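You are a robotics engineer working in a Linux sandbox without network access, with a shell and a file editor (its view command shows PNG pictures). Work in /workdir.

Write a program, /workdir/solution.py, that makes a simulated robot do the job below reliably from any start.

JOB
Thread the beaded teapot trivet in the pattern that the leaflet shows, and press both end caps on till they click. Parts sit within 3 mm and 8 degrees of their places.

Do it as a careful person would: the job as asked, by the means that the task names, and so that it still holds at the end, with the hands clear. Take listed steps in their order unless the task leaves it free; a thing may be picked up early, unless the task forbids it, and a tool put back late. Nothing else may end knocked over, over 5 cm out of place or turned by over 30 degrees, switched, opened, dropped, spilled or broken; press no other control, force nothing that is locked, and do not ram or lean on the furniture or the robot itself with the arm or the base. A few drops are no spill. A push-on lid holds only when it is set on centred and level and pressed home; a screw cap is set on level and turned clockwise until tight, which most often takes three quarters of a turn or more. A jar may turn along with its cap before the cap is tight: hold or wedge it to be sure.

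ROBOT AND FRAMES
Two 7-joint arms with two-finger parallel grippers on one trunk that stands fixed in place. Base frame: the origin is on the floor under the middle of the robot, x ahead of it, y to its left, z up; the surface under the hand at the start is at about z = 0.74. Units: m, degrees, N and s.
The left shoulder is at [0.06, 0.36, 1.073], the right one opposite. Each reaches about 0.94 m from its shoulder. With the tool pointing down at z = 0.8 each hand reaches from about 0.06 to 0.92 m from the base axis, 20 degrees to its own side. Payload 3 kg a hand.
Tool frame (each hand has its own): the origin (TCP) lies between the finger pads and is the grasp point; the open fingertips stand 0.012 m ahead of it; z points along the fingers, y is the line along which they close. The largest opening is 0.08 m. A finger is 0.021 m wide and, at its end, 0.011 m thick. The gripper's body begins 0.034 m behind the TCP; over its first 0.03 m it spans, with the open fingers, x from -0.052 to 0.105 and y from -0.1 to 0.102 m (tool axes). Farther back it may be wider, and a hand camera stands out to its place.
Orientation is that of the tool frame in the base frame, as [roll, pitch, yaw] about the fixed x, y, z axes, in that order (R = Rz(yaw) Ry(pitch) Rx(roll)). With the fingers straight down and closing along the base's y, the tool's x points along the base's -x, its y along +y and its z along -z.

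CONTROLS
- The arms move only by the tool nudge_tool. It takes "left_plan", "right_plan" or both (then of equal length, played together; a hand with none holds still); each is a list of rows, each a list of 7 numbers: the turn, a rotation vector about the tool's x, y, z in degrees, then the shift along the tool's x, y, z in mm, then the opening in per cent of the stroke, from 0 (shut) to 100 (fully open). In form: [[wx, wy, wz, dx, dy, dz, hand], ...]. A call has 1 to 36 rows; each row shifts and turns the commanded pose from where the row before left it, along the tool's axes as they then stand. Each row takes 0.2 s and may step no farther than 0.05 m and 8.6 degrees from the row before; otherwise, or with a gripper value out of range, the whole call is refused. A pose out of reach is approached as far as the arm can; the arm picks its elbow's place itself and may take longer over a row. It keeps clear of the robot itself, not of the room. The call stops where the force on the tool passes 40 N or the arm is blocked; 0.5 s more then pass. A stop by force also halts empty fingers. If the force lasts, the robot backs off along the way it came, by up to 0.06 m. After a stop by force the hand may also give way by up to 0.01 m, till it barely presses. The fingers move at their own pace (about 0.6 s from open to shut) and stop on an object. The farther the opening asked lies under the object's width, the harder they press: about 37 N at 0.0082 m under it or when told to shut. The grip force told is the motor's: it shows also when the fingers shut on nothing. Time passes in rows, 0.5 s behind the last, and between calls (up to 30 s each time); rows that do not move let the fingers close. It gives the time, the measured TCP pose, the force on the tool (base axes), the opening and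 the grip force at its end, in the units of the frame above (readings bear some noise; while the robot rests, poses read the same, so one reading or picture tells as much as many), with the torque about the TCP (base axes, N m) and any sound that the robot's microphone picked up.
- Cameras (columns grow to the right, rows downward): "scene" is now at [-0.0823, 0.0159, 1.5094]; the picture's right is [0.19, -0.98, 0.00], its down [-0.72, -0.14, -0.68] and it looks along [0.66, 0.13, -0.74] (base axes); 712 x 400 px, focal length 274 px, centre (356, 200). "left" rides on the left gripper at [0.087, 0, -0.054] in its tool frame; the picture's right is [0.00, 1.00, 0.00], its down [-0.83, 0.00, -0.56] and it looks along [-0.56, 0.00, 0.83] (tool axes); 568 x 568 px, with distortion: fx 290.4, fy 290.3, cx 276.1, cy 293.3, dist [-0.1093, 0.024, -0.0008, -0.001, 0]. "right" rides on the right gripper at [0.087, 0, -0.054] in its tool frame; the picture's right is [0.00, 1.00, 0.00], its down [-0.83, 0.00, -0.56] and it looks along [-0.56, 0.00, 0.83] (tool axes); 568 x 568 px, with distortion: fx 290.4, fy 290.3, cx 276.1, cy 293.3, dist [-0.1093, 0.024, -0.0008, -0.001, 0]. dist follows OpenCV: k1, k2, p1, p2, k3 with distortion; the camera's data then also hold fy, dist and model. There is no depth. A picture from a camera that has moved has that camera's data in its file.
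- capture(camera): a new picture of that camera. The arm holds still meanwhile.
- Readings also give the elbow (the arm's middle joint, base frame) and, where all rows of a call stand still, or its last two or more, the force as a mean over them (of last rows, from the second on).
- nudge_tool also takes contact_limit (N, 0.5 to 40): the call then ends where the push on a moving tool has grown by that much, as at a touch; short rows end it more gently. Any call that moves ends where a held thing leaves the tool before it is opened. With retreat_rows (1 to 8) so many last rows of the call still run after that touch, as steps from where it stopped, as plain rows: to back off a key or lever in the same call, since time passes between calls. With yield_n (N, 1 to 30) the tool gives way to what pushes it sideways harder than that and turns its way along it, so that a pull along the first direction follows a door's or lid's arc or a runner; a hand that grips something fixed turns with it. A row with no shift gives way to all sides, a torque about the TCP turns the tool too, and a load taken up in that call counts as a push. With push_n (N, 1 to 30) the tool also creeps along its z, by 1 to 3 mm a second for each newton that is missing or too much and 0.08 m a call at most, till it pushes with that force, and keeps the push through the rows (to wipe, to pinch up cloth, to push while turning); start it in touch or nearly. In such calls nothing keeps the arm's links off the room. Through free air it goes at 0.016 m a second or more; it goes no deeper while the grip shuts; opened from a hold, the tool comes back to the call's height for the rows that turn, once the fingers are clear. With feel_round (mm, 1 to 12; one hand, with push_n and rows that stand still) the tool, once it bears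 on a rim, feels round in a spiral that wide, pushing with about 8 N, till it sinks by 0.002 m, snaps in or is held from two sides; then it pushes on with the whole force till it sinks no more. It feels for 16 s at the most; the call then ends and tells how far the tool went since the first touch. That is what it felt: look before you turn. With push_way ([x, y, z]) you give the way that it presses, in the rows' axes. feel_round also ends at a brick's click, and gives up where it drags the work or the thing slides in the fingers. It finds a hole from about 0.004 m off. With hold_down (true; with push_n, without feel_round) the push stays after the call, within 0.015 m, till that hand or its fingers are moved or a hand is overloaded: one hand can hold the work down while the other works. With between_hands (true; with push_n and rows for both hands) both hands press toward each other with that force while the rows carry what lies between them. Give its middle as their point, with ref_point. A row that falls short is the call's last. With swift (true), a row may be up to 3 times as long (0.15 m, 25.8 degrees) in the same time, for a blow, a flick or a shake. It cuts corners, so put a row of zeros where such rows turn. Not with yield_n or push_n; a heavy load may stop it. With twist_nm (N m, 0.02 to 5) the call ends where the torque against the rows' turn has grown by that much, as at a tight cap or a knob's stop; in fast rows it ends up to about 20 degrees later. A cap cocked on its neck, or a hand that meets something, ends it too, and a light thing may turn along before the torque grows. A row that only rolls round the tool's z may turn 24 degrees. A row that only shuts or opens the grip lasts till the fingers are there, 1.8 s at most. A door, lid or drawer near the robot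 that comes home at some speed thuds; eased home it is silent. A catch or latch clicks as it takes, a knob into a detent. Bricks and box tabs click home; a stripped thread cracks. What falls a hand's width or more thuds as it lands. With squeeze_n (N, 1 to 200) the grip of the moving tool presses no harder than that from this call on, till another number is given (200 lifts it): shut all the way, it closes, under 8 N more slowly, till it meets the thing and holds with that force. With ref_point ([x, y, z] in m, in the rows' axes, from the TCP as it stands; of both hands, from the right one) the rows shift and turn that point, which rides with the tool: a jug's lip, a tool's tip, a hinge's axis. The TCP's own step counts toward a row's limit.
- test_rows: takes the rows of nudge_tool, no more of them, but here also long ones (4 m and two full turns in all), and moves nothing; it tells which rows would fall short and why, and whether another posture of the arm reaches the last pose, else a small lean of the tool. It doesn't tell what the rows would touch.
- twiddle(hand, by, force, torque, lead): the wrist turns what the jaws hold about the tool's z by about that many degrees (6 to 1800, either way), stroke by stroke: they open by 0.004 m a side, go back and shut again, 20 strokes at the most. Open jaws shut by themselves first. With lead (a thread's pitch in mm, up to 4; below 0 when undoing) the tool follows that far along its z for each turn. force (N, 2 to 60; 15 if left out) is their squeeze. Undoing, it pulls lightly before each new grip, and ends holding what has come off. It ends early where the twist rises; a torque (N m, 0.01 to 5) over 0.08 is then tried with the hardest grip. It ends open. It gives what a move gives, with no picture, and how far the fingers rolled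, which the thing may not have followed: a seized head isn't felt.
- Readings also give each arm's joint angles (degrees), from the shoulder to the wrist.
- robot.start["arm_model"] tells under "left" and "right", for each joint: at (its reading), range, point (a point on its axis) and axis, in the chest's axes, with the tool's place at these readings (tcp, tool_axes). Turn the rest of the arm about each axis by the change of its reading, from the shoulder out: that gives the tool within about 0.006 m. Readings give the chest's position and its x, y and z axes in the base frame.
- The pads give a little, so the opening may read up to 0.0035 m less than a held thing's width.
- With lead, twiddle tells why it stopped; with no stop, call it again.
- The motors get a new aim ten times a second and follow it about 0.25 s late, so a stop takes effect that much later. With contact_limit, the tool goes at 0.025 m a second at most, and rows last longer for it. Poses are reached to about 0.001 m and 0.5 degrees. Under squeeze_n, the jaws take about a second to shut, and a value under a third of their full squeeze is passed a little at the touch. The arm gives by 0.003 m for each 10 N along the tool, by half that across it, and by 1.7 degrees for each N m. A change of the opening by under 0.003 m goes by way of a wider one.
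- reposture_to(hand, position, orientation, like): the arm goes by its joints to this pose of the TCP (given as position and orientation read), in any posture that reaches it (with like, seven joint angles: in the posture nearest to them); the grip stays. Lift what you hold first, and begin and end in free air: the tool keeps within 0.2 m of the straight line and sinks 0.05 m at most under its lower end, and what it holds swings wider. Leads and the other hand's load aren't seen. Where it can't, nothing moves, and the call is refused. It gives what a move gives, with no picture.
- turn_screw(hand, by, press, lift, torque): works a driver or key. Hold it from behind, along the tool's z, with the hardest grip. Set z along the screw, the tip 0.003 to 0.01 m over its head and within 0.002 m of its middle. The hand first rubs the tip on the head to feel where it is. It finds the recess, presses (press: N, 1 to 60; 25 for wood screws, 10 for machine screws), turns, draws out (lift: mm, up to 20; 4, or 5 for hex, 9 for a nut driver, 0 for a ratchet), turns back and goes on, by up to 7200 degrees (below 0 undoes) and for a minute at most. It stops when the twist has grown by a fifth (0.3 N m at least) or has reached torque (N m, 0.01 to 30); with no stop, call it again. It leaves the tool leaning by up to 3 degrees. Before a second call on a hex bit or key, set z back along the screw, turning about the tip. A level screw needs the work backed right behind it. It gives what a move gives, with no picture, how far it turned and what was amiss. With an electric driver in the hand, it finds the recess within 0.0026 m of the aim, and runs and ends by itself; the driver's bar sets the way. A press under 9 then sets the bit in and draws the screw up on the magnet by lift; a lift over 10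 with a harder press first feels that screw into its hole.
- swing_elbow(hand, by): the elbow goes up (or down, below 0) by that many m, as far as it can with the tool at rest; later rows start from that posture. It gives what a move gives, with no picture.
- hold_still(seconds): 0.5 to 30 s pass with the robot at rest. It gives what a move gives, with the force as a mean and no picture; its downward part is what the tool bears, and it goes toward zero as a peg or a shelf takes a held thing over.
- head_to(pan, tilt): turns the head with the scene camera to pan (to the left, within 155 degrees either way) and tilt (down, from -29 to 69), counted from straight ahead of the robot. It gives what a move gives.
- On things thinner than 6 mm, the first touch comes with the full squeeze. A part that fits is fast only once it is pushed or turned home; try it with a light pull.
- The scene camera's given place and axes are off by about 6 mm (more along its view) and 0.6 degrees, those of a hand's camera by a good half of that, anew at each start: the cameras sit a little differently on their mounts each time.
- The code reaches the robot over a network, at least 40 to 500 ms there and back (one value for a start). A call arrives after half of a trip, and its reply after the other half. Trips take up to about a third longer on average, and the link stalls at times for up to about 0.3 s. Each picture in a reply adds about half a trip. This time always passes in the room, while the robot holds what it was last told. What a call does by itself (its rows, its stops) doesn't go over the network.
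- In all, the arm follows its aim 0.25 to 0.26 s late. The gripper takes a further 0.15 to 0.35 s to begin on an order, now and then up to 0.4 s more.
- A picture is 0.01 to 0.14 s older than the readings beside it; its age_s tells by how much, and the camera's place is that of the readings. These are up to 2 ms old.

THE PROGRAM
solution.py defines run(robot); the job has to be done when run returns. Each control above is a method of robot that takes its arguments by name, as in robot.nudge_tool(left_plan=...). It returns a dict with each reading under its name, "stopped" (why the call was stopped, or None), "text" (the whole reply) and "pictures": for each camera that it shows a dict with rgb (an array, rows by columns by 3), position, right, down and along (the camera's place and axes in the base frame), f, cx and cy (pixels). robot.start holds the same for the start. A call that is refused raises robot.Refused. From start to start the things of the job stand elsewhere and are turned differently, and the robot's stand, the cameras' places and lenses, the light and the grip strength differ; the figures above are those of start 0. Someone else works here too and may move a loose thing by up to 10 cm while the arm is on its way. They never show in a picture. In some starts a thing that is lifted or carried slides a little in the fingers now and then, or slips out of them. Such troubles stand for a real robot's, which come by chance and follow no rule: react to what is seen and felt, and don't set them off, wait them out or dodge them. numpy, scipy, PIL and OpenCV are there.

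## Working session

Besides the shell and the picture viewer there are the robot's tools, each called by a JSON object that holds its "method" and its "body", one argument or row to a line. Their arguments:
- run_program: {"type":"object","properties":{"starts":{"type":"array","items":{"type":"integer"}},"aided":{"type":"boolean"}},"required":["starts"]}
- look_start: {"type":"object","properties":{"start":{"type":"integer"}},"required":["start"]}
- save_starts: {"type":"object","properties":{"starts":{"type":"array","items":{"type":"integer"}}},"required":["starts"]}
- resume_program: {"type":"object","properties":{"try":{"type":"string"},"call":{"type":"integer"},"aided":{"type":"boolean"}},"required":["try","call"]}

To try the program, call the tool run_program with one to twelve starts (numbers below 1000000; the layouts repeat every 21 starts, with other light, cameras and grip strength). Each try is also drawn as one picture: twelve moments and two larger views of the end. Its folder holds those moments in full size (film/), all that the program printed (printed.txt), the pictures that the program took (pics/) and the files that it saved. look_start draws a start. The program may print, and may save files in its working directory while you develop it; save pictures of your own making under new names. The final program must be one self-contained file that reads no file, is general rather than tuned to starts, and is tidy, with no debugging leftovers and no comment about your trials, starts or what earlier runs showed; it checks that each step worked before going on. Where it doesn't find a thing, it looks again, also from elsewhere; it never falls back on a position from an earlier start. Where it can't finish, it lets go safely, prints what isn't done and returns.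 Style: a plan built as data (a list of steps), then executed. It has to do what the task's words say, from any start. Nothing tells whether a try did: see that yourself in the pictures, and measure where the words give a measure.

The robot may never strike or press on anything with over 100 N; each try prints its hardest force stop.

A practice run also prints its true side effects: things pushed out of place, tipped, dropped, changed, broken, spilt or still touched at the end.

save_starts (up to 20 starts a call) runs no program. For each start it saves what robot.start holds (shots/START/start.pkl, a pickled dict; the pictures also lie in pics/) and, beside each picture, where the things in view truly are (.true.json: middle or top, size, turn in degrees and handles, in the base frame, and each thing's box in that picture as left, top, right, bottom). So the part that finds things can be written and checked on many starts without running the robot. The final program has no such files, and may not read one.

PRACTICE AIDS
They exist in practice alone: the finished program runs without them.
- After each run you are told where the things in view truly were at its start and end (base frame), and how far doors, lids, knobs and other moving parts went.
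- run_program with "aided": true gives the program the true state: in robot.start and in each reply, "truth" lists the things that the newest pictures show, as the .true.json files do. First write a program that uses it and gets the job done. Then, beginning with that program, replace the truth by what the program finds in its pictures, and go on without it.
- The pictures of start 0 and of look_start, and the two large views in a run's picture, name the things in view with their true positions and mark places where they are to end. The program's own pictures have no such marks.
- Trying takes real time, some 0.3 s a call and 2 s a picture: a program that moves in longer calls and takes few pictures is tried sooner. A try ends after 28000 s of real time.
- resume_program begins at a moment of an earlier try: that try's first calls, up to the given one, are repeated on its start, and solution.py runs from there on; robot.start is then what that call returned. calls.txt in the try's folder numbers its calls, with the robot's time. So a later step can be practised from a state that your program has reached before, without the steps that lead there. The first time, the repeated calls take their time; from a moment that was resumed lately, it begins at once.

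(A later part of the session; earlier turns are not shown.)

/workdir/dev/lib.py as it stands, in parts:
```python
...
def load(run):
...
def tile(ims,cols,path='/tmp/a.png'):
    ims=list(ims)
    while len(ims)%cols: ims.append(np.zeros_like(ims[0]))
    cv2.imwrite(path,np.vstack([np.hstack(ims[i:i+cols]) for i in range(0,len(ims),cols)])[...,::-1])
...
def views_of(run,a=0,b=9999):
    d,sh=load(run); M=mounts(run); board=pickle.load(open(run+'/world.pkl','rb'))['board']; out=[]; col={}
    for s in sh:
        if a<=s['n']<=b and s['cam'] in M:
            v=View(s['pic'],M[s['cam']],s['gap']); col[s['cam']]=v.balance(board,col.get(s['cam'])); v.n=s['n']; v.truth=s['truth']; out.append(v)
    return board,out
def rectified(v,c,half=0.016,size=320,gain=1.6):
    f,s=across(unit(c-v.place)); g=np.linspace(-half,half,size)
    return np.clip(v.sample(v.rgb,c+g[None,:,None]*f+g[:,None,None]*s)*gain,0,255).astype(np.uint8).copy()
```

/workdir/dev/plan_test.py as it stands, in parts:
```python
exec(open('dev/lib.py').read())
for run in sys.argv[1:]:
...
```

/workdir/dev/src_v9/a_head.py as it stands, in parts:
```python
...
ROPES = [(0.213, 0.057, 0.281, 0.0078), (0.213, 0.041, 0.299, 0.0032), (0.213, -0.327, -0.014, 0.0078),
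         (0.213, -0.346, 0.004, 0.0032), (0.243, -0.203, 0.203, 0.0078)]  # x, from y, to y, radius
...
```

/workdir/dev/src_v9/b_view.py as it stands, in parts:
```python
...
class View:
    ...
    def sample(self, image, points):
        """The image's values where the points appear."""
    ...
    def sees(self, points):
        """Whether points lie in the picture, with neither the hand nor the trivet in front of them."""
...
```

{"method": "run_program", "body": {
  "starts": [82,88,89,90,92,93,94,95,96,97]
}}

```text
start 82: the program ran to its end; ended at 1282 s after 519 calls; force stops 0; side effects: none; picture: runs/040_start82/film.png
truly, at the start (base frame, m): large red bead middle [0.678, -0.053, 0.763], turned 34.0 degrees; large cream bead middle [0.52, -0.31, 0.763], turned 70.0 degrees; large cream bead middle [0.724, -0.228, 0.763], turned -96.0 degrees; large red bead middle [0.533, 0.417, 0.763], turned 109.0 degrees; large black bead middle [0.667, -0.289, 0.763], turned -60.0 degrees; large green bead middle [0.635, 0.268, 0.763], turned -141.0 degrees; large green bead middle [0.832, -0.054, 0.763], turned -15.0 degrees; large black bead middle [0.678, -0.136, 0.763], turned -147.0 degrees; large black bead middle [0.836, 0.152, 0.763], turned -37.0 degrees; large green bead middle [0.623, 0.378, 0.763], turned 97.0 degrees; large green bead middle [0.806, 0.199, 0.763], turned -10.0 degrees; large black bead middle [0.731, 0.337, 0.763], turned -67.0 degrees; large red bead middle [0.769, -0.043, 0.763], turned -84.0 degrees; large cream bead middle [0.738, 0.125, 0.763], turned 48.0 degrees; large cream bead middle [0.819, 0.091, 0.763], turned 96.0 degrees; large red bead middle [0.513, -0.167, 0.763], turned -125.0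 degrees
truly, at the end (base frame, m): large red bead middle [0.656, 0.109, 0.779], turned 47.0 degrees; large cream bead middle [0.656, 0.037, 0.854], turned 75.0 degrees; large cream bead middle [0.655, 0.072, 0.854], turned -95.0 degrees; large red bead middle [0.656, 0.001, 0.854], turned 105.0 degrees; large black bead middle [0.655, 0.001, 0.833], turned -64.0 degrees; large green bead middle [0.655, 0.038, 0.801], turned -169.0 degrees; large green bead middle [0.655, 0.073, 0.833], turned -27.0 degrees; large black bead middle [0.656, 0.109, 0.833], turned -148.0 degrees; large black bead middle [0.655, 0.109, 0.801], turned -43.0 degrees; large green bead middle [0.655, 0.037, 0.833], turned 95.0 degrees; large green bead middle [0.655, 0.073, 0.801], turned -14.0 degrees; large black bead middle [0.655, 0.001, 0.801], turned -77.0 degrees; large red bead middle [0.654, 0.109, 0.854], turned -103.0 degrees; large cream bead middle [0.655, 0.072, 0.779], turned 84.0 degrees; large cream bead middle [0.656, 0.038, 0.779], turned 107.0 degrees; large red bead middle [0.656, 0.001, 0.779], turned -127.0 degrees
T 0 the fingers did not close on the thin pale bar
The trivet is threaded and both end caps are on.
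calls 519 pics 109 real s 2224 cpu 236

start 88: the program ran to its end; ended at 1300 s after 484 calls; force stops 0; side effects: none; picture: runs/040_start88/film.png
truly, at the start (base frame, m): large red bead middle [0.622, 0.029, 0.763], turned -13.0 degrees; large cream bead middle [0.831, 0.024, 0.763], turned 35.0 degrees; large cream bead middle [0.7, 0.027, 0.763], turned -107.0 degrees; large red bead middle [0.738, 0.434, 0.763], turned 51.0 degrees; large black bead middle [0.638, -0.139, 0.763], turned -85.0 degrees; large green bead middle [0.812, 0.424, 0.763], turned 149.0 degrees; large green bead middle [0.811, -0.102, 0.763], turned 85.0 degrees; large black bead middle [0.579, -0.163, 0.763], turned 31.0 degrees; large black bead middle [0.817, 0.277, 0.763], turned 87.0 degrees; large green bead middle [0.861, 0.268, 0.763], turned 136.0 degrees; large green bead middle [0.657, 0.509, 0.763], turned 155.0 degrees; large black bead middle [0.739, 0.208, 0.763], turned -107.0 degrees; large red bead middle [0.707, -0.172, 0.763], turned 103.0 degrees; large cream bead middle [0.78, 0.375, 0.763], turned -3.0 degrees; large cream bead middle [0.52, 0.487, 0.763], turned 133.0 degrees; large red bead middle [0.769, 0.121, 0.763], turned -64.0 degrees
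truly, at the end (base frame, m): large red bead middle [0.655, 0.209, 0.779], turned -14.0 degrees; large cream bead middle [0.655, 0.138, 0.779], turned -138.0 degrees; large cream bead middle [0.656, 0.174, 0.779], turned -108.0 degrees; large red bead middle [0.654, 0.209, 0.854], turned 51.0 degrees; large black bead middle [0.656, 0.209, 0.833], turned -105.0 degrees; large green bead middle [0.655, 0.138, 0.801], turned 149.0 degrees; large green bead middle [0.655, 0.137, 0.833], turned 84.0 degrees; large black bead middle [0.655, 0.102, 0.833], turned 31.0 degrees; large black bead middle [0.656, 0.102, 0.801], turned 86.0 degrees; large green bead middle [0.655, 0.174, 0.801], turned -172.0 degrees; large green bead middle [0.655, 0.173, 0.833], turned 154.0 degrees; large black bead middle [0.655, 0.21, 0.801], turned -108.0 degrees; large red bead middle [0.655, 0.102, 0.854], turned 107.0 degrees; large cream bead middle [0.655, 0.174, 0.854], turned -5.0 degrees; large cream bead middle [0.656, 0.137, 0.854], turned 133.0 degrees; large red bead middle [0.654, 0.102, 0.779], turned -72.0 degrees
T 0 the fingers did not close on the black bead
The trivet is threaded and both end caps are on.
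calls 484 pics 105 real s 2244 cpu 228

start 89: the program ran to its end; ended at 1271 s after 521 calls; force stops 0; side effects: none; picture: runs/040_start89/film.png
truly, at the start (base frame, m): large red bead middle [0.814, -0.015, 0.763], turned -112.0 degrees; large cream bead middle [0.722, 0.051, 0.763], turned -137.0 degrees; large cream bead middle [0.753, -0.113, 0.763], turned -161.0 degrees; large red bead middle [0.736, 0.468, 0.763], turned 94.0 degrees; large black bead middle [0.508, -0.02, 0.763], turned -75.0 degrees; large green bead middle [0.608, 0.529, 0.763], turned 92.0 degrees; large green bead middle [0.671, -0.174, 0.763], turned -99.0 degrees; large black bead middle [0.67, -0.125, 0.763], turned -142.0 degrees; large black bead middle [0.526, 0.17, 0.763], turned 31.0 degrees; large green bead middle [0.823, 0.267, 0.763], turned -91.0 degrees; large green bead middle [0.519, 0.512, 0.763], turned -165.0 degrees; large black bead middle [0.535, 0.317, 0.763], turned -111.0 degrees; large red bead middle [0.602, -0.18, 0.763], turned -76.0 degrees; large cream bead middle [0.817, 0.322, 0.763], turned -33.0 degrees; large cream bead middle [0.612, 0.141, 0.763], turned -134.0 degrees; large red bead middle [0.627, -0.103, 0.763], turned -93.0 degrees
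truly, at the end (base frame, m): large red bead middle [0.655, 0.208, 0.779], turned -116.0 degrees; large cream bead middle [0.655, 0.136, 0.779], turned -146.0 degrees; large cream bead middle [0.654, 0.136, 0.854], turned -163.0 degrees; large red bead middle [0.656, 0.208, 0.854], turned 93.0 degrees; large black bead middle [0.656, 0.1, 0.801], turned -74.0 degrees; large green bead middle [0.656, 0.136, 0.801], turned 92.0 degrees; large green bead middle [0.655, 0.137, 0.833], turned -107.0 degrees; large black bead middle [0.655, 0.1, 0.833], turned -144.0 degrees; large black bead middle [0.654, 0.209, 0.801], turned 31.0 degrees; large green bead middle [0.655, 0.173, 0.801], turned -86.0 degrees; large green bead middle [0.655, 0.173, 0.833], turned -165.0 degrees; large black bead middle [0.654, 0.209, 0.833], turned -71.0 degrees; large red bead middle [0.656, 0.101, 0.854], turned -76.0 degrees; large cream bead middle [0.655, 0.172, 0.854], turned -31.0 degrees; large cream bead middle [0.655, 0.173, 0.779], turned -140.0 degrees; large red bead middle [0.655, 0.1, 0.779], turned -103.0 degrees
The trivet is threaded and both end caps are on.
calls 521 pics 111 real s 2110 cpu 232

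start 90: the program ran to its end; ended at 1353 s after 529 calls; force stops 0; side effects: none; picture: runs/040_start90/film.png
truly, at the start (base frame, m): large red bead middle [0.909, 0.18, 0.752], turned 41.0 degrees; large cream bead middle [0.588, -0.219, 0.763], turned 115.0 degrees; large cream bead middle [0.742, -0.13, 0.763], turned -2.0 degrees; large red bead middle [0.612, 0.443, 0.763], turned 20.0 degrees; large black bead middle [0.731, 0.179, 0.763], turned -7.0 degrees; large green bead middle [0.669, 0.482, 0.763], turned -38.0 degrees; large green bead middle [0.827, 0.004, 0.763], turned 160.0 degrees; large black bead middle [0.514, 0.1, 0.763], turned -52.0 degrees; large black bead middle [0.726, 0.432, 0.763], turned -3.0 degrees; large green bead middle [0.519, 0.324, 0.763], turned 86.0 degrees; large green bead middle [0.748, 0.283, 0.763], turned -39.0 degrees; large black bead middle [0.574, 0.347, 0.763], turned 47.0 degrees; large red bead middle [0.521, -0.024, 0.763], turned -27.0 degrees; large cream bead middle [0.523, 0.396, 0.763], turned -27.0 degrees; large cream bead middle [0.747, 0.353, 0.763], turned -52.0 degrees; large red bead middle [0.747, 0.029, 0.763], turned -91.0 degrees
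truly, at the end (base frame, m): large red bead middle [0.655, 0.208, 0.779], turned 70.0 degrees; large cream bead middle [0.655, 0.172, 0.854], turned 112.0 degrees; large cream bead middle [0.656, 0.137, 0.854], turned -14.0 degrees; large red bead middle [0.655, 0.208, 0.854], turned -30.0 degrees; large black bead middle [0.655, 0.101, 0.801], turned 63.0 degrees; large green bead middle [0.656, 0.137, 0.833], turned -36.0 degrees; large green bead middle [0.656, 0.137, 0.801], turned -137.0 degrees; large black bead middle [0.655, 0.208, 0.801], turned -46.0 degrees; large black bead middle [0.655, 0.1, 0.833], turned -3.0 degrees; large green bead middle [0.655, 0.173, 0.833], turned 88.0 degrees; large green bead middle [0.655, 0.172, 0.801], turned -39.0 degrees; large black bead middle [0.655, 0.208, 0.833], turned 40.0 degrees; large red bead middle [0.655, 0.101, 0.779], turned -29.0 degrees; large cream bead middle [0.655, 0.172, 0.779], turned -28.0 degrees; large cream bead middle [0.655, 0.137, 0.779], turned 21.0 degrees; large red bead middle [0.655, 0.101, 0.854], turned -92.0 degrees
T 19 no hand gets at the end cap
Not done: could not put the end cap on rod 4 (part 20 of 20), nor any later step: no hand gets at the end cap.
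calls 529 pics 112 real s 2187 cpu 282

start 92: the program ran to its end; ended at 1620 s after 623 calls; force stops 0; side effects: none; picture: runs/040_start92/film.png
truly, at the start (base frame, m): large red bead middle [0.722, -0.068, 0.763], turned 3.0 degrees; large cream bead middle [0.652, -0.168, 0.763], turned 65.0 degrees; large cream bead middle [0.821, -0.154, 0.763], turned -126.0 degrees; large red bead middle [0.642, 0.145, 0.763], turned 165.0 degrees; large black bead middle [0.61, 0.028, 0.763], turned -98.0 degrees; large green bead middle [0.639, 0.218, 0.763], turned -67.0 degrees; large green bead middle [0.608, -0.048, 0.763], turned 134.0 degrees; large black bead middle [0.596, -0.117, 0.763], turned -116.0 degrees; large black bead middle [0.717, 0.422, 0.763], turned -35.0 degrees; large green bead middle [0.621, 0.444, 0.763], turned -98.0 degrees; large green bead middle [0.682, 0.304, 0.763], turned -91.0 degrees; large black bead middle [0.628, 0.308, 0.763], turned 0.0 degrees; large red bead middle [0.721, -0.228, 0.763], turned 36.0 degrees; large cream bead middle [0.742, 0.256, 0.763], turned 164.0 degrees; large cream bead middle [0.573, 0.29, 0.763], turned 47.0 degrees; large red bead middle [0.769, -0.167, 0.763], turned -81.0 degrees
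truly, at the end (base frame, m): large red bead middle [0.706, 0.051, 0.854], turned -147.0 degrees; large cream bead middle [0.706, 0.123, 0.854], turned 25.0 degrees; large cream bead middle [0.705, 0.086, 0.854], turned -124.0 degrees; large red bead middle [0.704, 0.159, 0.779], turned 92.0 degrees; large black bead middle [0.705, 0.158, 0.801], turned -76.0 degrees; large green bead middle [0.704, 0.122, 0.801], turned -75.0 degrees; large green bead middle [0.705, 0.123, 0.833], turned 111.0 degrees; large black bead middle [0.704, 0.051, 0.833], turned 173.0 degrees; large black bead middle [0.705, 0.158, 0.833], turned -34.0 degrees; large green bead middle [0.705, 0.087, 0.833], turned -105.0 degrees; large green bead middle [0.705, 0.086, 0.801], turned -18.0 degrees; large black bead middle [0.705, 0.051, 0.801], turned 0.0 degrees; large red bead middle [0.705, 0.051, 0.779], turned 35.0 degrees; large cream bead middle [0.705, 0.122, 0.779], turned 154.0 degrees; large cream bead middle [0.705, 0.087, 0.779], turned 58.0 degrees; large red bead middle [0.706, 0.159, 0.854], turned -71.0 degrees
T 0 the fingers met something on the way to the thin pale bar
T 3 the red bead slipped out
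The trivet is threaded and both end caps are on.
calls 623 pics 126 real s 2721 cpu 330

start 93: the program ran to its end; ended at 1245 s after 485 calls; force stops 0; side effects: none; picture: runs/040_start93/film.png
truly, at the start (base frame, m): large red bead middle [0.598, -0.161, 0.763], turned 66.0 degrees; large cream bead middle [0.494, -0.217, 0.763], turned 116.0 degrees; large cream bead middle [0.634, 0.007, 0.763], turned -17.0 degrees; large red bead middle [0.552, 0.199, 0.763], turned 5.0 degrees; large black bead middle [0.494, 0.13, 0.763], turned 147.0 degrees; large green bead middle [0.627, 0.446, 0.763], turned -101.0 degrees; large green bead middle [0.624, 0.05, 0.763], turned 84.0 degrees; large black bead middle [0.542, 0.069, 0.763], turned -13.0 degrees; large black bead middle [0.589, 0.308, 0.763], turned 12.0 degrees; large green bead middle [0.461, 0.391, 0.763], turned 25.0 degrees; large green bead middle [0.585, 0.521, 0.763], turned -42.0 degrees; large black bead middle [0.612, 0.262, 0.763], turned -45.0 degrees; large red bead middle [0.805, -0.013, 0.763], turned -22.0 degrees; large cream bead middle [0.519, 0.485, 0.763], turned 116.0 degrees; large cream bead middle [0.562, 0.363, 0.763], turned 6.0 degrees; large red bead middle [0.696, -0.026, 0.763], turned -49.0 degrees
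truly, at the end (base frame, m): large red bead middle [0.605, 0.1, 0.854], turned 67.0 degrees; large cream bead middle [0.605, 0.137, 0.854], turned 115.0 degrees; large cream bead middle [0.605, 0.173, 0.779], turned -17.0 degrees; large red bead middle [0.605, 0.101, 0.779], turned -55.0 degrees; large black bead middle [0.606, 0.101, 0.801], turned -172.0 degrees; large green bead middle [0.605, 0.172, 0.833], turned -102.0 degrees; large green bead middle [0.605, 0.172, 0.801], turned -139.0 degrees; large black bead middle [0.606, 0.101, 0.833], turned -106.0 degrees; large black bead middle [0.605, 0.208, 0.801], turned -15.0 degrees; large green bead middle [0.605, 0.137, 0.801], turned 24.0 degrees; large green bead middle [0.606, 0.136, 0.833], turned -42.0 degrees; large black bead middle [0.605, 0.209, 0.833], turned -46.0 degrees; large red bead middle [0.605, 0.208, 0.779], turned -14.0 degrees; large cream bead middle [0.606, 0.172, 0.854], turned 118.0 degrees; large cream bead middle [0.605, 0.137, 0.779], turned 16.0 degrees; large red bead middle [0.605, 0.208, 0.854], turned -45.0 degrees
The trivet is threaded and both end caps are on.
calls 485 pics 103 real s 2014 cpu 225

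start 94: the program ran to its end; ended at 1755 s after 628 calls; force stops 0; side effects: none; picture: runs/040_start94/film.png
truly, at the start (base frame, m): large red bead middle [0.673, 0.04, 0.763], turned -94.0 degrees; large cream bead middle [0.796, -0.004, 0.763], turned 4.0 degrees; large cream bead middle [0.561, 0.146, 0.763], turned 7.0 degrees; large red bead middle [0.779, 0.221, 0.763], turned -110.0 degrees; large black bead middle [0.483, -0.001, 0.763], turned 31.0 degrees; large green bead middle [0.831, 0.295, 0.752], turned 77.0 degrees; large green bead middle [0.685, -0.02, 0.763], turned 85.0 degrees; large black bead middle [0.57, -0.273, 0.763], turned 160.0 degrees; large black bead middle [0.734, 0.219, 0.763], turned 96.0 degrees; large green bead middle [0.532, 0.481, 0.763], turned 135.0 degrees; large green bead middle [0.465, 0.355, 0.763], turned 113.0 degrees; large black bead middle [0.473, 0.432, 0.763], turned -89.0 degrees; large red bead middle [0.543, -0.219, 0.763], turned 121.0 degrees; large cream bead middle [0.711, 0.284, 0.763], turned -20.0 degrees; large cream bead middle [0.765, 0.179, 0.763], turned -171.0 degrees; large red bead middle [0.461, -0.105, 0.763], turned 148.0 degrees
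truly, at the end (base frame, m): large red bead middle [0.604, 0.159, 0.779], turned 8.0 degrees; large cream bead middle [0.605, 0.123, 0.854], turned -10.0 degrees; large cream bead middle [0.605, 0.123, 0.779], turned 7.0 degrees; large red bead middle [0.605, 0.051, 0.854], turned -71.0 degrees; large black bead middle [0.606, 0.159, 0.801], turned 30.0 degrees; large green bead middle [0.605, 0.088, 0.833], turned -176.0 degrees; large green bead middle [0.605, 0.123, 0.801], turned 86.0 degrees; large black bead middle [0.606, 0.051, 0.833], turned 160.0 degrees; large black bead middle [0.605, 0.051, 0.801], turned 135.0 degrees; large green bead middle [0.605, 0.088, 0.801], turned 135.0 degrees; large green bead middle [0.605, 0.123, 0.833], turned 112.0 degrees; large black bead middle [0.606, 0.159, 0.833], turned -90.0 degrees; large red bead middle [0.605, 0.159, 0.854], turned 121.0 degrees; large cream bead middle [0.605, 0.087, 0.854], turned -22.0 degrees; large cream bead middle [0.605, 0.088, 0.779], turned -170.0 degrees; large red bead middle [0.606, 0.052, 0.779], turned 149.0 degrees
T 0 the red bead slipped out
The trivet is threaded and both end caps are on.
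calls 628 pics 131 real s 2852 cpu 304

start 95: the program ran to its end; ended at 1241 s after 509 calls; force stops 0; side effects: none; picture: runs/040_start95/film.png
truly, at the start (base frame, m): large red bead middle [0.721, -0.064, 0.763], turned -151.0 degrees; large cream bead middle [0.521, -0.185, 0.763], turned -155.0 degrees; large cream bead middle [0.794, -0.013, 0.763], turned 119.0 degrees; large red bead middle [0.639, 0.285, 0.763], turned -21.0 degrees; large black bead middle [0.643, -0.068, 0.763], turned -15.0 degrees; large green bead middle [0.721, 0.201, 0.763], turned 114.0 degrees; large green bead middle [0.73, -0.02, 0.763], turned 170.0 degrees; large black bead middle [0.774, -0.169, 0.763], turned 53.0 degrees; large black bead middle [0.818, 0.226, 0.763], turned -92.0 degrees; large green bead middle [0.588, 0.418, 0.763], turned -96.0 degrees; large green bead middle [0.734, 0.287, 0.763], turned 38.0 degrees; large black bead middle [0.796, 0.299, 0.763], turned 22.0 degrees; large red bead middle [0.569, -0.29, 0.763], turned 180.0 degrees; large cream bead middle [0.877, 0.204, 0.752], turned 22.0 degrees; large cream bead middle [0.826, 0.132, 0.763], turned 169.0 degrees; large red bead middle [0.649, -0.276, 0.763], turned 139.0 degrees
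truly, at the end (base frame, m): large red bead middle [0.655, 0.109, 0.779], turned -149.0 degrees; large cream bead middle [0.655, 0.073, 0.854], turned -154.0 degrees; large cream bead middle [0.655, 0.073, 0.779], turned 51.0 degrees; large red bead middle [0.655, 0.002, 0.779], turned 29.0 degrees; large black bead middle [0.655, 0.108, 0.801], turned -14.0 degrees; large green bead middle [0.655, 0.074, 0.801], turned 104.0 degrees; large green bead middle [0.655, 0.037, 0.801], turned -105.0 degrees; large black bead middle [0.656, 0.001, 0.833], turned 40.0 degrees; large black bead middle [0.656, 0.0, 0.801], turned -91.0 degrees; large green bead middle [0.654, 0.037, 0.833], turned -96.0 degrees; large green bead middle [0.655, 0.073, 0.833], turned 38.0 degrees; large black bead middle [0.655, 0.109, 0.833], turned 22.0 degrees; large red bead middle [0.654, 0.001, 0.854], turned -179.0 degrees; large cream bead middle [0.656, 0.037, 0.854], turned 65.0 degrees; large cream bead middle [0.655, 0.038, 0.779], turned 168.0 degrees; large red bead middle [0.655, 0.109, 0.854], turned 138.0 degrees
The trivet is threaded and both end caps are on.
calls 509 pics 107 real s 2058 cpu 225

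start 96: the program ran to its end; ended at 1786 s after 660 calls; force stops 0; side effects: none; picture: runs/040_start96/film.png
truly, at the start (base frame, m): large red bead middle [0.541, -0.228, 0.763], turned 1.0 degrees; large cream bead middle [0.697, -0.025, 0.763], turned 65.0 degrees; large cream bead middle [0.602, -0.126, 0.763], turned -109.0 degrees; large red bead middle [0.648, 0.478, 0.763], turned 129.0 degrees; large black bead middle [0.594, -0.244, 0.763], turned 130.0 degrees; large green bead middle [0.75, 0.365, 0.763], turned 30.0 degrees; large green bead middle [0.621, -0.006, 0.763], turned -139.0 degrees; large black bead middle [0.677, -0.097, 0.763], turned 106.0 degrees; large black bead middle [0.878, 0.226, 0.752], turned 95.0 degrees; large green bead middle [0.538, 0.363, 0.763], turned 151.0 degrees; large green bead middle [0.679, 0.419, 0.763], turned 129.0 degrees; large black bead middle [0.611, 0.266, 0.763], turned -180.0 degrees; large red bead middle [0.549, -0.153, 0.763], turned 128.0 degrees; large cream bead middle [0.661, 0.346, 0.763], turned 32.0 degrees; large cream bead middle [0.526, 0.429, 0.763], turned 3.0 degrees; large red bead middle [0.699, 0.053, 0.763], turned 33.0 degrees
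truly, at the end (base frame, m): large red bead middle [0.655, 0.16, 0.854], turned 0.0 degrees; large cream bead middle [0.654, 0.123, 0.779], turned 67.0 degrees; large cream bead middle [0.656, 0.088, 0.779], turned -60.0 degrees; large red bead middle [0.655, 0.051, 0.854], turned 125.0 degrees; large black bead middle [0.655, 0.052, 0.833], turned 28.0 degrees; large green bead middle [0.656, 0.088, 0.801], turned 30.0 degrees; large green bead middle [0.655, 0.123, 0.801], turned -169.0 degrees; large black bead middle [0.655, 0.16, 0.801], turned 103.0 degrees; large black bead middle [0.655, 0.052, 0.801], turned -43.0 degrees; large green bead middle [0.656, 0.123, 0.833], turned 153.0 degrees; large green bead middle [0.655, 0.087, 0.833], turned 129.0 degrees; large black bead middle [0.655, 0.16, 0.833], turned 101.0 degrees; large red bead middle [0.655, 0.052, 0.779], turned 128.0 degrees; large cream bead middle [0.655, 0.123, 0.854], turned -29.0 degrees; large cream bead middle [0.655, 0.088, 0.854], turned 3.0 degrees; large red bead middle [0.656, 0.159, 0.779], turned 129.0 degrees
T 12 the black bead slipped out
T 17 the thick dark bar slipped out
The trivet is threaded and both end caps are on.
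calls 660 pics 142 real s 2809 cpu 311

start 97: the program ran to its end; ended at 1388 s after 541 calls; force stops 0; side effects: none; picture: runs/040_start97/film.png
truly, at the start (base frame, m): large red bead middle [0.595, -0.156, 0.763], turned -18.0 degrees; large cream bead middle [0.591, 0.123, 0.763], turned -155.0 degrees; large cream bead middle [0.844, 0.037, 0.763], turned 150.0 degrees; large red bead middle [0.648, 0.512, 0.763], turned 141.0 degrees; large black bead middle [0.653, -0.163, 0.763], turned -21.0 degrees; large green bead middle [0.613, 0.442, 0.763], turned -122.0 degrees; large green bead middle [0.529, -0.017, 0.763], turned -10.0 degrees; large black bead middle [0.712, 0.116, 0.763], turned 164.0 degrees; large black bead middle [0.524, 0.346, 0.763], turned 140.0 degrees; large green bead middle [0.571, 0.258, 0.763], turned -104.0 degrees; large green bead middle [0.616, 0.312, 0.763], turned 28.0 degrees; large black bead middle [0.694, 0.315, 0.763], turned 127.0 degrees; large red bead middle [0.546, 0.032, 0.763], turned 107.0 degrees; large cream bead middle [0.539, 0.576, 0.763], turned -2.0 degrees; large cream bead middle [0.863, 0.2, 0.763], turned 4.0 degrees; large red bead middle [0.794, 0.015, 0.763], turned -67.0 degrees
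truly, at the end (base frame, m): large red bead middle [0.655, 0.152, 0.854], turned -18.0 degrees; large cream bead middle [0.655, 0.187, 0.779], turned -66.0 degrees; large cream bead middle [0.655, 0.223, 0.854], turned 170.0 degrees; large red bead middle [0.656, 0.259, 0.854], turned 141.0 degrees; large black bead middle [0.655, 0.151, 0.833], turned -22.0 degrees; large green bead middle [0.655, 0.224, 0.833], turned -143.0 degrees; large green bead middle [0.654, 0.187, 0.833], turned -40.0 degrees; large black bead middle [0.655, 0.259, 0.801], turned 174.0 degrees; large black bead middle [0.655, 0.152, 0.801], turned 140.0 degrees; large green bead middle [0.655, 0.187, 0.801], turned -153.0 degrees; large green bead middle [0.656, 0.222, 0.801], turned 38.0 degrees; large black bead middle [0.655, 0.259, 0.833], turned 135.0 degrees; large red bead middle [0.655, 0.152, 0.779], turned 147.0 degrees; large cream bead middle [0.655, 0.187, 0.854], turned -3.0 degrees; large cream bead middle [0.656, 0.223, 0.779], turned 84.0 degrees; large red bead middle [0.655, 0.26, 0.779], turned -55.0 degrees
The trivet is threaded and both end caps are on.
calls 541 pics 116 real s 2331 cpu 298
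```

```bash
cd /workdir; grep -n -E "WORLD|end cap" runs/040_start90/notes.txt | cut -c1-200; tail -n 30 runs/040_start90/notes.txt | cut -c1-200; ls runs/040_start90/pics | tail -n 12
```

```text
4:[32] WORLD [0.685 0.155] [ 0.6556  0.1546 -0.1241]
13:[32]     end cap [0.88   0.0826 0.7511] 0.47 
23:[32]     end cap [0.8382 0.3977 0.76  ] 5.6 
25:[32] search end cap
27:[46] axis end cap [ 0.9477 -0.2221 -0.229 ] 27.41 3
28:[46] inspected end cap [0.8832 0.0854 0.7495] [ 0.9477 -0.2221 -0.229 ] 103.23820472512602 2.51880258406028
51:[128] rake end cap [0.8831 0.0851 0.7506] [0.8871 0.0473 0.749 ] [0.8871 0.3392 0.749 ] [   0.786     0.0384    0.8387 -175.        2.        0.    ] 0.1 [0.0407 0.     0.0449]
55:[141] search end cap
57:[172] axis end cap [ 0.7104 -0.6822 -0.173 ] 15.09 3
58:[172] inspected end cap [0.9064 0.2203 0.7504] [ 0.7104 -0.6822 -0.173 ] 99.96229142946643 1.9656937536334902
208:[489] axis end cap [0. 0. 1.] 0.0 1
210:[504] axis end cap [0. 0. 1.] 0.0 3
211:[504] inspected end cap [0.8384 0.3978 0.76  ] [0. 0. 1.] 0.0 4.800000000000001
212:[508] pick end cap [0.8385 0.3978 0.7601] left [  0.8385   0.3978   0.7656 -20.       0.       0.    ] 0.0337 0.0 0.06 err [ 0.5302 -0.39   -1.2992]
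214:[513] held end cap [0.7498 0.     5.5211] miss 0.72 [  0.9192   0.9833   0.5289 104.8131   4.4368]
224:[528] TROUBLE no hand gets at the end cap [  0.6376   0.1672   0.9926 -35.      -0.      -0.    ]
[462] gap 0.0242
[464] held red bead [-0.1352  0.      3.4918] miss 0.12 [0.9769 1.     0.5007 8.1562 0.8756]
[465] line up [ 0.7029 -0.7613  0.4794]
[466] thread 16 34.1 None [-0.9, -0.1, -0.5]
[470] seat 16 [-0.4717  1.5401  0.865 ] 0.72 0.95 0.5829403375040557
[473] pick thick dark bar [0.7889 0.3745 0.7597] left [  0.7889   0.3745   0.7657 -89.7968   0.       0.    ] 0.03400002864163593 0.0 0.06 err [ 1.9421  0.8859 -1.2906]
[476] gap 0.0193
[478] held bar [0.7154 0.     7.0791] [-0.0085 -0.2201 -0.325 ] 4 0.24115871852085075 [-0.0085 -1.      0.0029]
[479] line up [-0.0167  0.611  -0.4954]
[480] held bar [ 0.7069 -0.2201  6.7541] [ 0.0681  0.0002 -0.0478] 4 0.19837113095446757 [-0.0086 -1.      0.0024]
[481] line up [-0.0866 -0.4427  0.6392]
[482] thread 17 25.2 None [-0.5, -0.1, -1.2]
[486] bar ends [np.float64(-0.0015268325878322851), np.float64(-0.0019273558435007356)]
[489] axis end cap [0. 0. 1.] 0.0 1
[502] elbow left [16.6, 43.5, -18.8, 82.2, -20.2, 43.9, 77.2]
[504] axis end cap [0. 0. 1.] 0.0 3
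[504] inspected end cap [0.8384 0.3978 0.76  ] [0. 0. 1.] 0.0 4.800000000000001
[508] pick end cap [0.8385 0.3978 0.7601] left [  0.8385   0.3978   0.7656 -20.       0.       0.    ] 0.0337 0.0 0.06 err [ 0.5302 -0.39   -1.2992]
[511] gap 0.0196
[513] held end cap [0.7498 0.     5.5211] miss 0.72 [  0.9192   0.9833   0.5289 104.8131   4.4368]
[514] line up [ 0.8431  0.4414 -0.1798]
[515] thread 18 10.2 None [-0.7, -0.4, 0.6]
[518] elbow left [-6.9, 21.9, 22.4, 111.9, -10.9, 48.0, -68.8]
[520] seat 18 [-4.8168  0.4664  9.5149] 0.24 0.9833333333333333 0.660545774988489
[523] line up [ 0.1379 -0.0509 -0.4083]
[524] touch [-0.9621 -0.6509  1.1917] [-0.5, 0.0, 0.3]
[525] push 22 snap [-1.0, 2.4, 23.2] [0.657, 0.2079, 0.9125] None
[528] seat 18 [-5.4557  0.0138  9.1416] 0.69 0.9 0.7123112762905496
[528] 
[528] TROUBLE no hand gets at the end cap [  0.6376   0.1672   0.9926 -35.      -0.      -0.    ]
559_left.json
559_left.png
563_left.json
563_left.png
569_left.json
569_left.png
576_left.json
576_left.png
578_left.json
578_left.png
584_left.json
584_left.png
```

View /workdir/runs/040_start90/film.png

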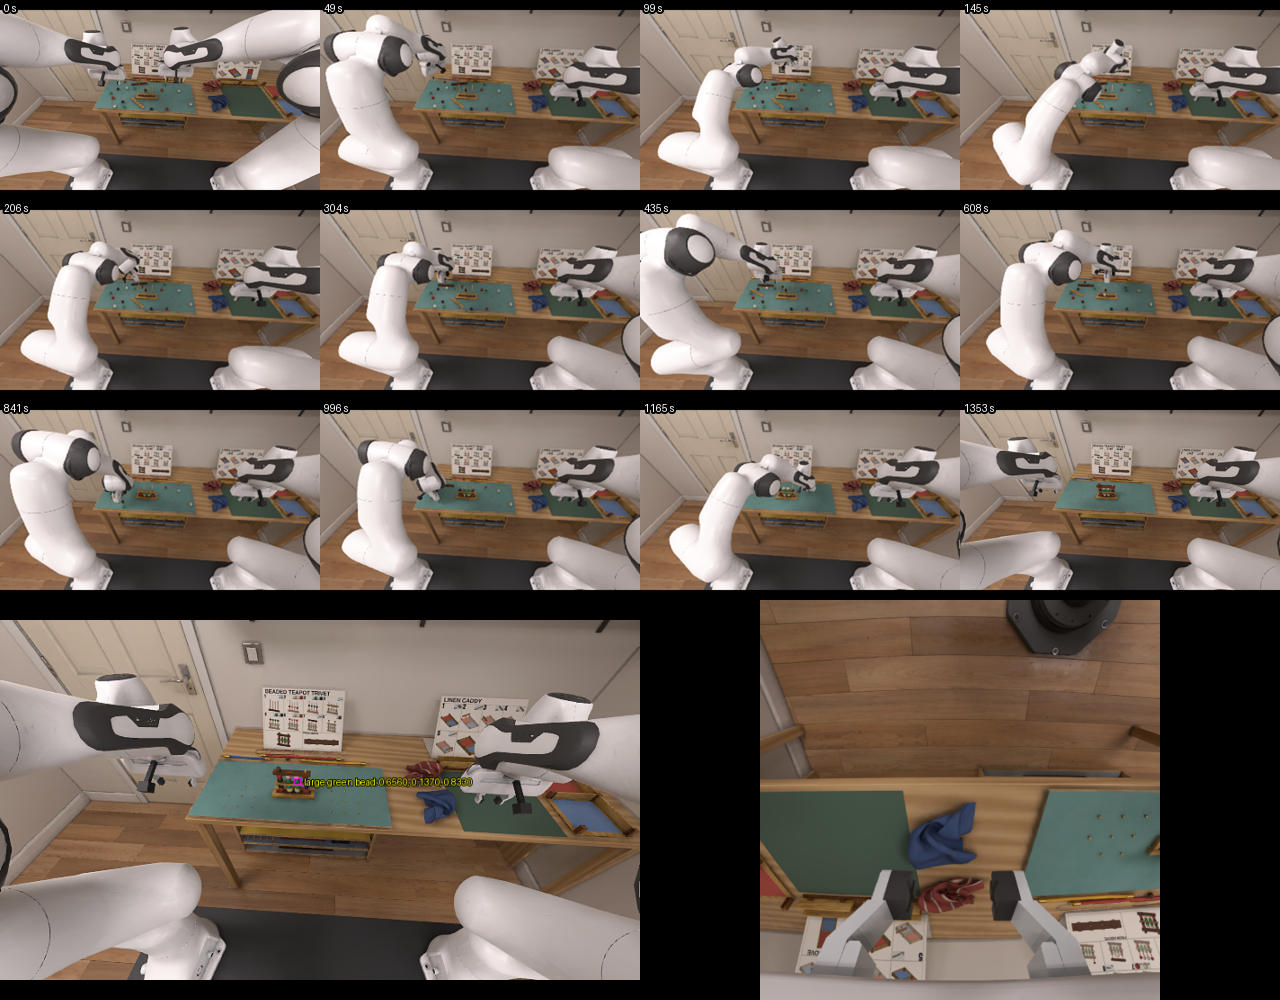

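```bash
cd /workdir && sed -n 1,75p runs/040_start90/notes.txt | cut -c1-190; python3 - <<'PY'
exec(open('dev/lib.py').read())
d,sh=load('runs/040_start90')
print([(s['n'],s['cam']) for s in sh if s['n']<200])
sel=[s for s in sh if 33<=s['n']<=175]
ims=[]
for s in sel:
    im=s['pic']['rgb'].copy(); cv2.putText(im,str(s['n']),(10,30),0,1,(255,255,0),2); ims.append(im)
print(len(ims))
pickle.dump(ims,open('/tmp/ims.pkl','wb'))
PY
```

```text
[13] mount right [-2.5523 -3.1166 -3.2603  1.4944 -1.7397  2.3363] 32
[26] mount left [-2.7485  1.5036 -8.6669  3.272   3.1499  6.6368] 49
[32] frame [ 0.6556  0.1546 -0.1241] 169 0.7928994082840237 0.00010363240028065767
[32] WORLD [0.685 0.155] [ 0.6556  0.1546 -0.1241]
[32]     thin pale bar [0.5734 0.2214 0.7567] 3.0 [ 0.6656  0.7463 -0.0011]
[32]     thick dark bar [0.8224 0.2507 0.76  ] 3.0 [-0.2153  0.9765  0.0018]
[32]     red bead [0.747  0.0285 0.7633] 7.2 
[32]     cream bead [ 0.7421 -0.1307  0.7632] 6.0 
[32]     cream bead [ 0.5879 -0.2199  0.7635] 4.2 
[32]     black bead [0.7314 0.1787 0.763 ] 6.4 
[32]     green bead [0.8274 0.0036 0.7626] 6.53 
[32]     red bead [ 0.5209 -0.0247  0.7633] 5.51 
[32]     end cap [0.88   0.0826 0.7511] 0.47 
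[32]     red bead [0.9097 0.1794 0.7526] 1.03 
[32]     black bead [0.514  0.0992 0.7628] 2.4 
[32]     black bead [0.5742 0.3465 0.7629] 7.13 
[32]     green bead [0.7485 0.2826 0.7626] 7.07 
[32]     green bead [0.5191 0.3234 0.7629] 5.53 
[32]     red bead [0.6123 0.4426 0.7632] 5.73 
[32]     cream bead [0.7476 0.3526 0.763 ] 7.2 
[32]     black bead [0.7264 0.4317 0.7628] 6.0 
[32]     green bead [0.6694 0.4817 0.7632] 4.33 
[32]     end cap [0.8382 0.3977 0.76  ] 5.6 
[32]     cream bead [0.5235 0.3954 0.7632] 3.6 
[32] search end cap
[34] elbow left [2.9, 54.3, 25.4, 64.0, -25.2, 51.5, -170.5]
[46] axis end cap [ 0.9477 -0.2221 -0.229 ] 27.41 3
[46] inspected end cap [0.8832 0.0854 0.7495] [ 0.9477 -0.2221 -0.229 ] 103.23820472512602 2.51880258406028
[61] elbow left [35.0, 61.7, -30.4, 54.8, 0.0, 52.4, 62.8]
[63] axis red bead [-0.4388  0.4766  0.7618] 1.03 3
[63] inspected red bead [0.9098 0.1794 0.7525] [-0.4388  0.4766  0.7618] 40.38015771833734 4.767160229382294
[68] centred left [9.0, 56.3, 3.9, 61.4, 3.9, 34.3, -192.4] [0.4012 0.0731 0.    ]
[70] pick red bead [0.9097 0.1794 0.7527] left [   0.9033    0.182     0.7634 -200.       28.6054    0.7921] 0.038400000000000004 2.95 0.06 err [ 0.7695 -0.5567 -0.4574]
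[73] gap 0.0239
[73] spot [   0.775     0.2071    0.7778 -180.       -8.      -14.    ] 0.3
[76] down [ 0.3668  1.8786 -2.4599] stopped in row 10 (left hand): the force on the tool changed by as much as was asked; the commanded pose now lies on the row's line, as far along as the t
[79] search thick dark bar
[90] elbow left [27.4, 44.9, -17.4, 78.2, -21.4, 52.2, 87.7]
[97] axis green bead [-0.032   0.019   0.9993] 0.76 1
[97] pick green bead [0.8275 0.0038 0.7629] right [  0.8253   0.0032   0.7678  14.1866 -23.1322  -0.0007] 0.038400000000000004 0.02 0.06 err [ 0.696  -0.0462  0.4459]
[100] gap 0.0246
[100] spot [  0.7293  -0.0162   0.7722  60.     -22.       0.    ] 0.33
[103] down [ 0.7833  0.8506 -3.2491] stopped in row 12 (right hand): the force on the tool changed by as much as was asked; the commanded pose now lies on the row's line, as far along as the
[111] pick thick dark bar [0.8225 0.2503 0.76  ] left [  0.8225   0.2503   0.766  -77.5883   0.       0.    ] 0.034000002069319864 0.0 0.06 err [ 0.2615 -0.9746 -2.4202]
[114] gap 0.0188
[114] spot [  0.79     0.3762   0.7687 -90.       0.       0.    ] 0.82
[117] down [-0.801  -0.4012 -3.3485] stopped in row 13 (left hand): the force on the tool changed by as much as was asked; the commanded pose now lies on the row's line, as far along as the 
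[123] centred left [32.1, 4.8, -3.4, 137.3, -55.7, 43.9, -59.5] [0.1488 0.2518 0.3   ]
[125] pick thin pale bar [0.5733 0.2212 0.7569] left [   0.5332    0.1762    0.7692 -131.693    36.        0.    ] 0.03399997406312542 0.17 0.06 err [-0.0106  0.319  -1.2279]
[128] gap 0.0185
[128] rake end cap [0.8831 0.0851 0.7506] [0.8871 0.0473 0.749 ] [0.8871 0.3392 0.749 ] [   0.786     0.0384    0.8387 -175.        2.        0.    ] 0.1 [0.0407 0.     0.0449]
[134] raked [ 0.0005  0.2908 -0.0004] None [-0.8, -0.7, -0.1]
[135] spot [   0.6553    0.3836    0.7724 -120.       36.        0.    ] 1.24
[138] down [-0.4295 -1.0178 -2.9774] stopped in row 12 (left hand): the force on the tool changed by as much as was asked; the commanded pose now lies on the row's line, as far along as the 
[141] search end cap
[154] elbow left [11.7, 47.0, -11.8, 76.6, -20.7, 37.0, 60.1]
[172] axis end cap [ 0.7104 -0.6822 -0.173 ] 15.09 3
[172] inspected end cap [0.9064 0.2203 0.7504] [ 0.7104 -0.6822 -0.173 ] 99.96229142946643 1.9656937536334902
[176] search red bead
[194] axis red bead [-0.0678  0.103   0.9924] 0.98 1
[194] pick red bead [0.7748 0.2107 0.7634] left [  0.7748   0.2107   0.7664 -90.       0.       0.    ] 0.038400000000000004 0.0 0.06 err [ 3.2672 -0.448  -0.4639]
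[197] gap 0.0246
[199] held red bead [-0.117  0.     3.027] miss 0.29 [0.9672 0.9667 0.5667 6.7187 0.9435]
[200] line up [0.4933 0.8131 0.1483]
[201] thread 0 34.1 None [-0.9, -0.9, 0.3]
[205] seat 0 [-1.0807  0.2729  2.1218] 0.3 0.9833333333333333 0.34782078489425355
[208] axis cream bead [-0.0556  0.1032  0.9931] 0.78 1
[208] pick cream bead [0.5236 0.3953 0.7633] left [  0.5236   0.3953   0.7663 -90.       0.       0.    ] 0.038400000000000004 0.0 0.06 err [ 2.1239 -1.1422 -1.7315]
[211] gap 0.0244
[213] held cream bead [-0.9621  0.      3.0885] miss 0.11 [0.9534 0.95   0.7714 7.6639 0.5363]
[214] line up [2.7454 0.4004 0.7615]
[215] line up [ 0.6454 -0.5996  0.0615]
[216] thread 1 26.2 None [0.1, 0.2, -0.3]
[220] seat 1 [-2.2746 -0.282   4.801 ] 1.37 1.0 0.6717613444440498
[223] axis cream bead [0.0394 0.0563 0.9976] 0.97 1
[(3, 'right'), (5, 'right'), (7, 'right'), (9, 'right'), (11, 'right'), (13, 'right'), (16, 'left'), (18, 'left'), (20, 'left'), (22, 'left'), (24, 'left'), (26, 'left'), (28, 'left'), (30, 'left'), (32, 'left'), (36, 'left'), (42, 'left'), (46, 'left'), (52, 'left'), (58, 'left'), (63, 'left'), (70, 'left'), (79, 'left'), (83, 'left'), (87, 'left'), (92, 'left'), (97, 'right'), (106, 'right'), (111, 'left'), (120, 'left'), (125, 'left'), (131, 'left'), (141, 'left'), (145, 'left'), (151, 'left'), (156, 'left'), (162, 'left'), (168, 'left'), (172, 'left'), (176, 'left'), (180, 'left'), (186, 'left'), (190, 'left'), (194, 'left'), (199, 'left')]
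24
```

```bash
cd /workdir && python3 - <<'PY'
exec(open('dev/lib.py').read())
board,vs=views_of('runs/040_start90',33,175)
ims=[]
for v in vs:
    if v.n in (42,46,58,63,131,141,145,162,168,172):
        c=np.array([0.895,0.085 if v.n in (42,46,131) else 0.18 if v.n in(58,63) else 0.22,0.75])
        im=rectified(v,c,half=0.07,size=380,gain=1.3); cv2.putText(im,str(v.n),(10,30),0,1,(255,255,0),2); ims.append(im)
tile(ims,4)
PY
```

```text
(no output)
```

View /tmp/a.png

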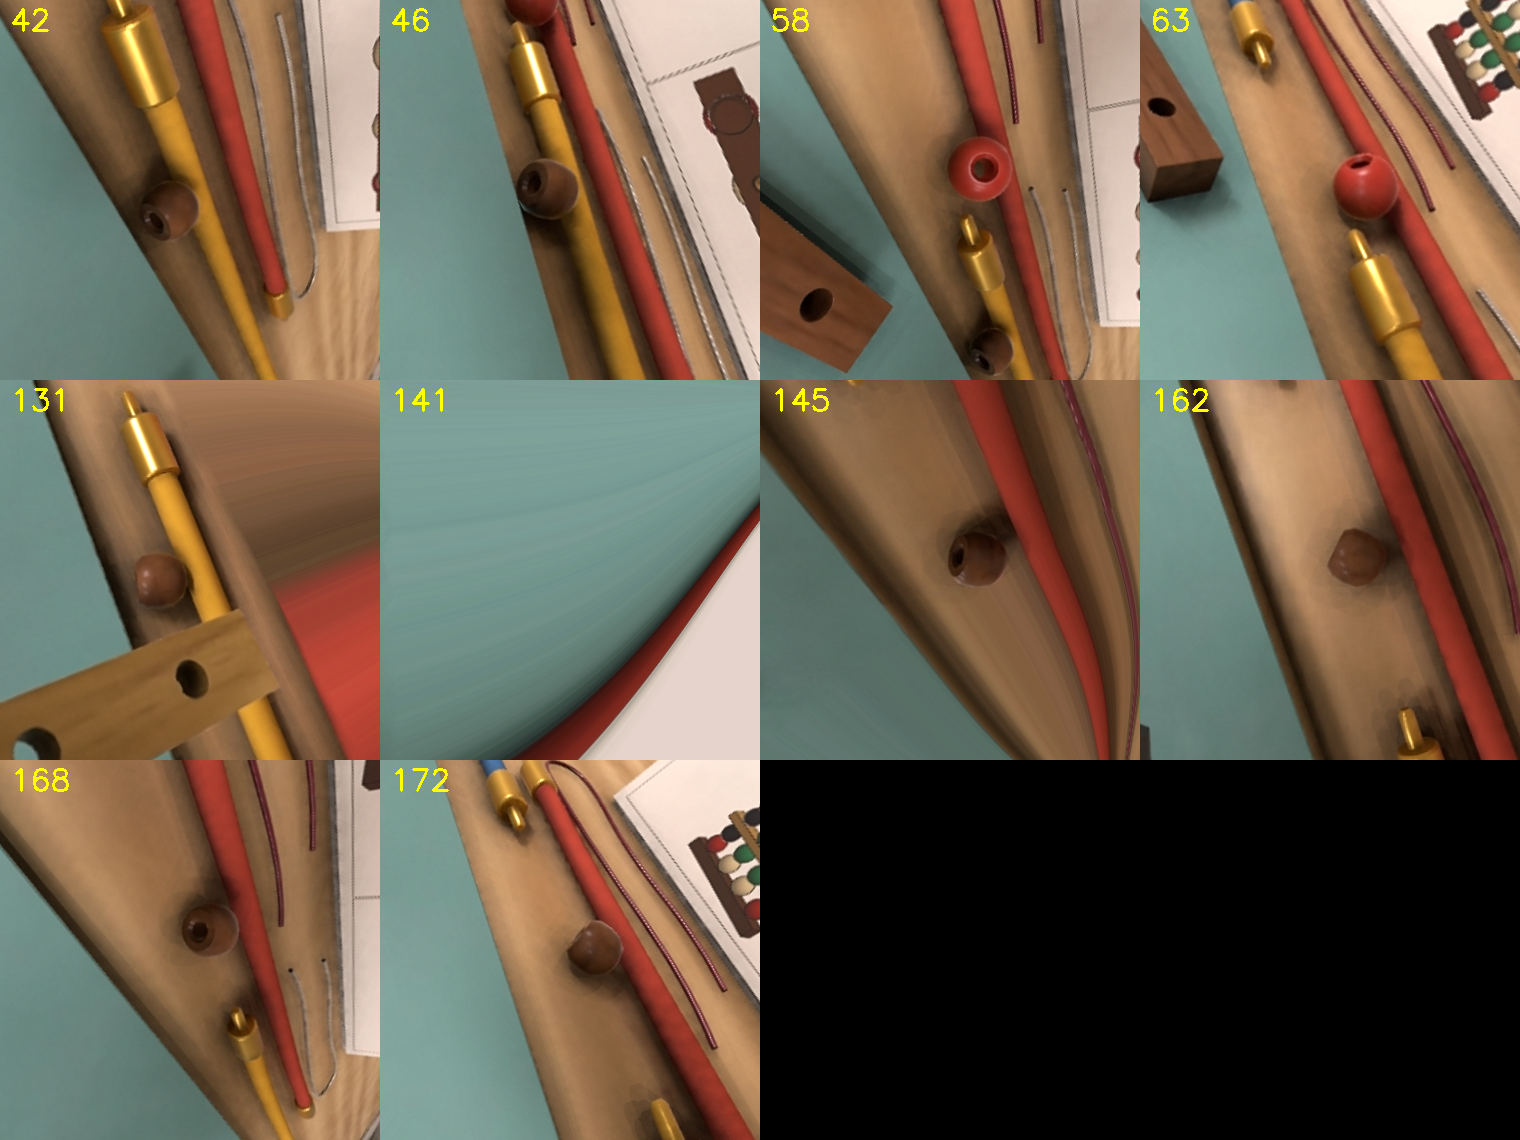

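```bash
cd /workdir && cat > /tmp/strip.py <<'PY'
exec(open('dev/lib.py').read())
rows=[]
for run in sys.argv[1:]:
    board,vs=views_of(run,0,175 if run.endswith('t90') else 32)
    step=0.0006
    X,Y=np.meshgrid(board[0]+np.arange(0.275,0.165,-step),board[1]+np.arange(0.44,-0.44,-step),indexing='ij')
    P=np.stack([X,Y,np.full_like(X,0.7478)],-1)
    best=np.full(X.shape,9.0); im=np.zeros(X.shape+(3,))
    for v in vs:
        ok=v.sees(P.reshape(-1,3)).reshape(X.shape)
        d=np.linalg.norm(P-v.place,axis=-1); cost=d/np.clip((v.place[2]-0.7478)/d,0.1,1)
        m=ok&(cost<best); best[m]=cost[m]; im[m]=v.sample(v.rgb,P)[m]
    im=np.clip(im*1.25,0,255).astype(np.uint8).copy()
    for dx,a,b,r in ROPES:
        cv2.rectangle(im,(int((0.44-a)/step),int((0.275-dx-r)/step)),(int((0.44-b)/step),int((0.275-dx+r)/step)),(0,255,0),1)
    cv2.putText(im,run[-11:],(5,175),0,0.6,(255,255,255),2); rows.append(im)
tile(rows,1)
PY
python3 /tmp/strip.py runs/040_start90 runs/040_start88 runs/040_start92 runs/040_start93 runs/040_start95 runs/040_start97 runs/037_start69
```

```text
(no output)
```

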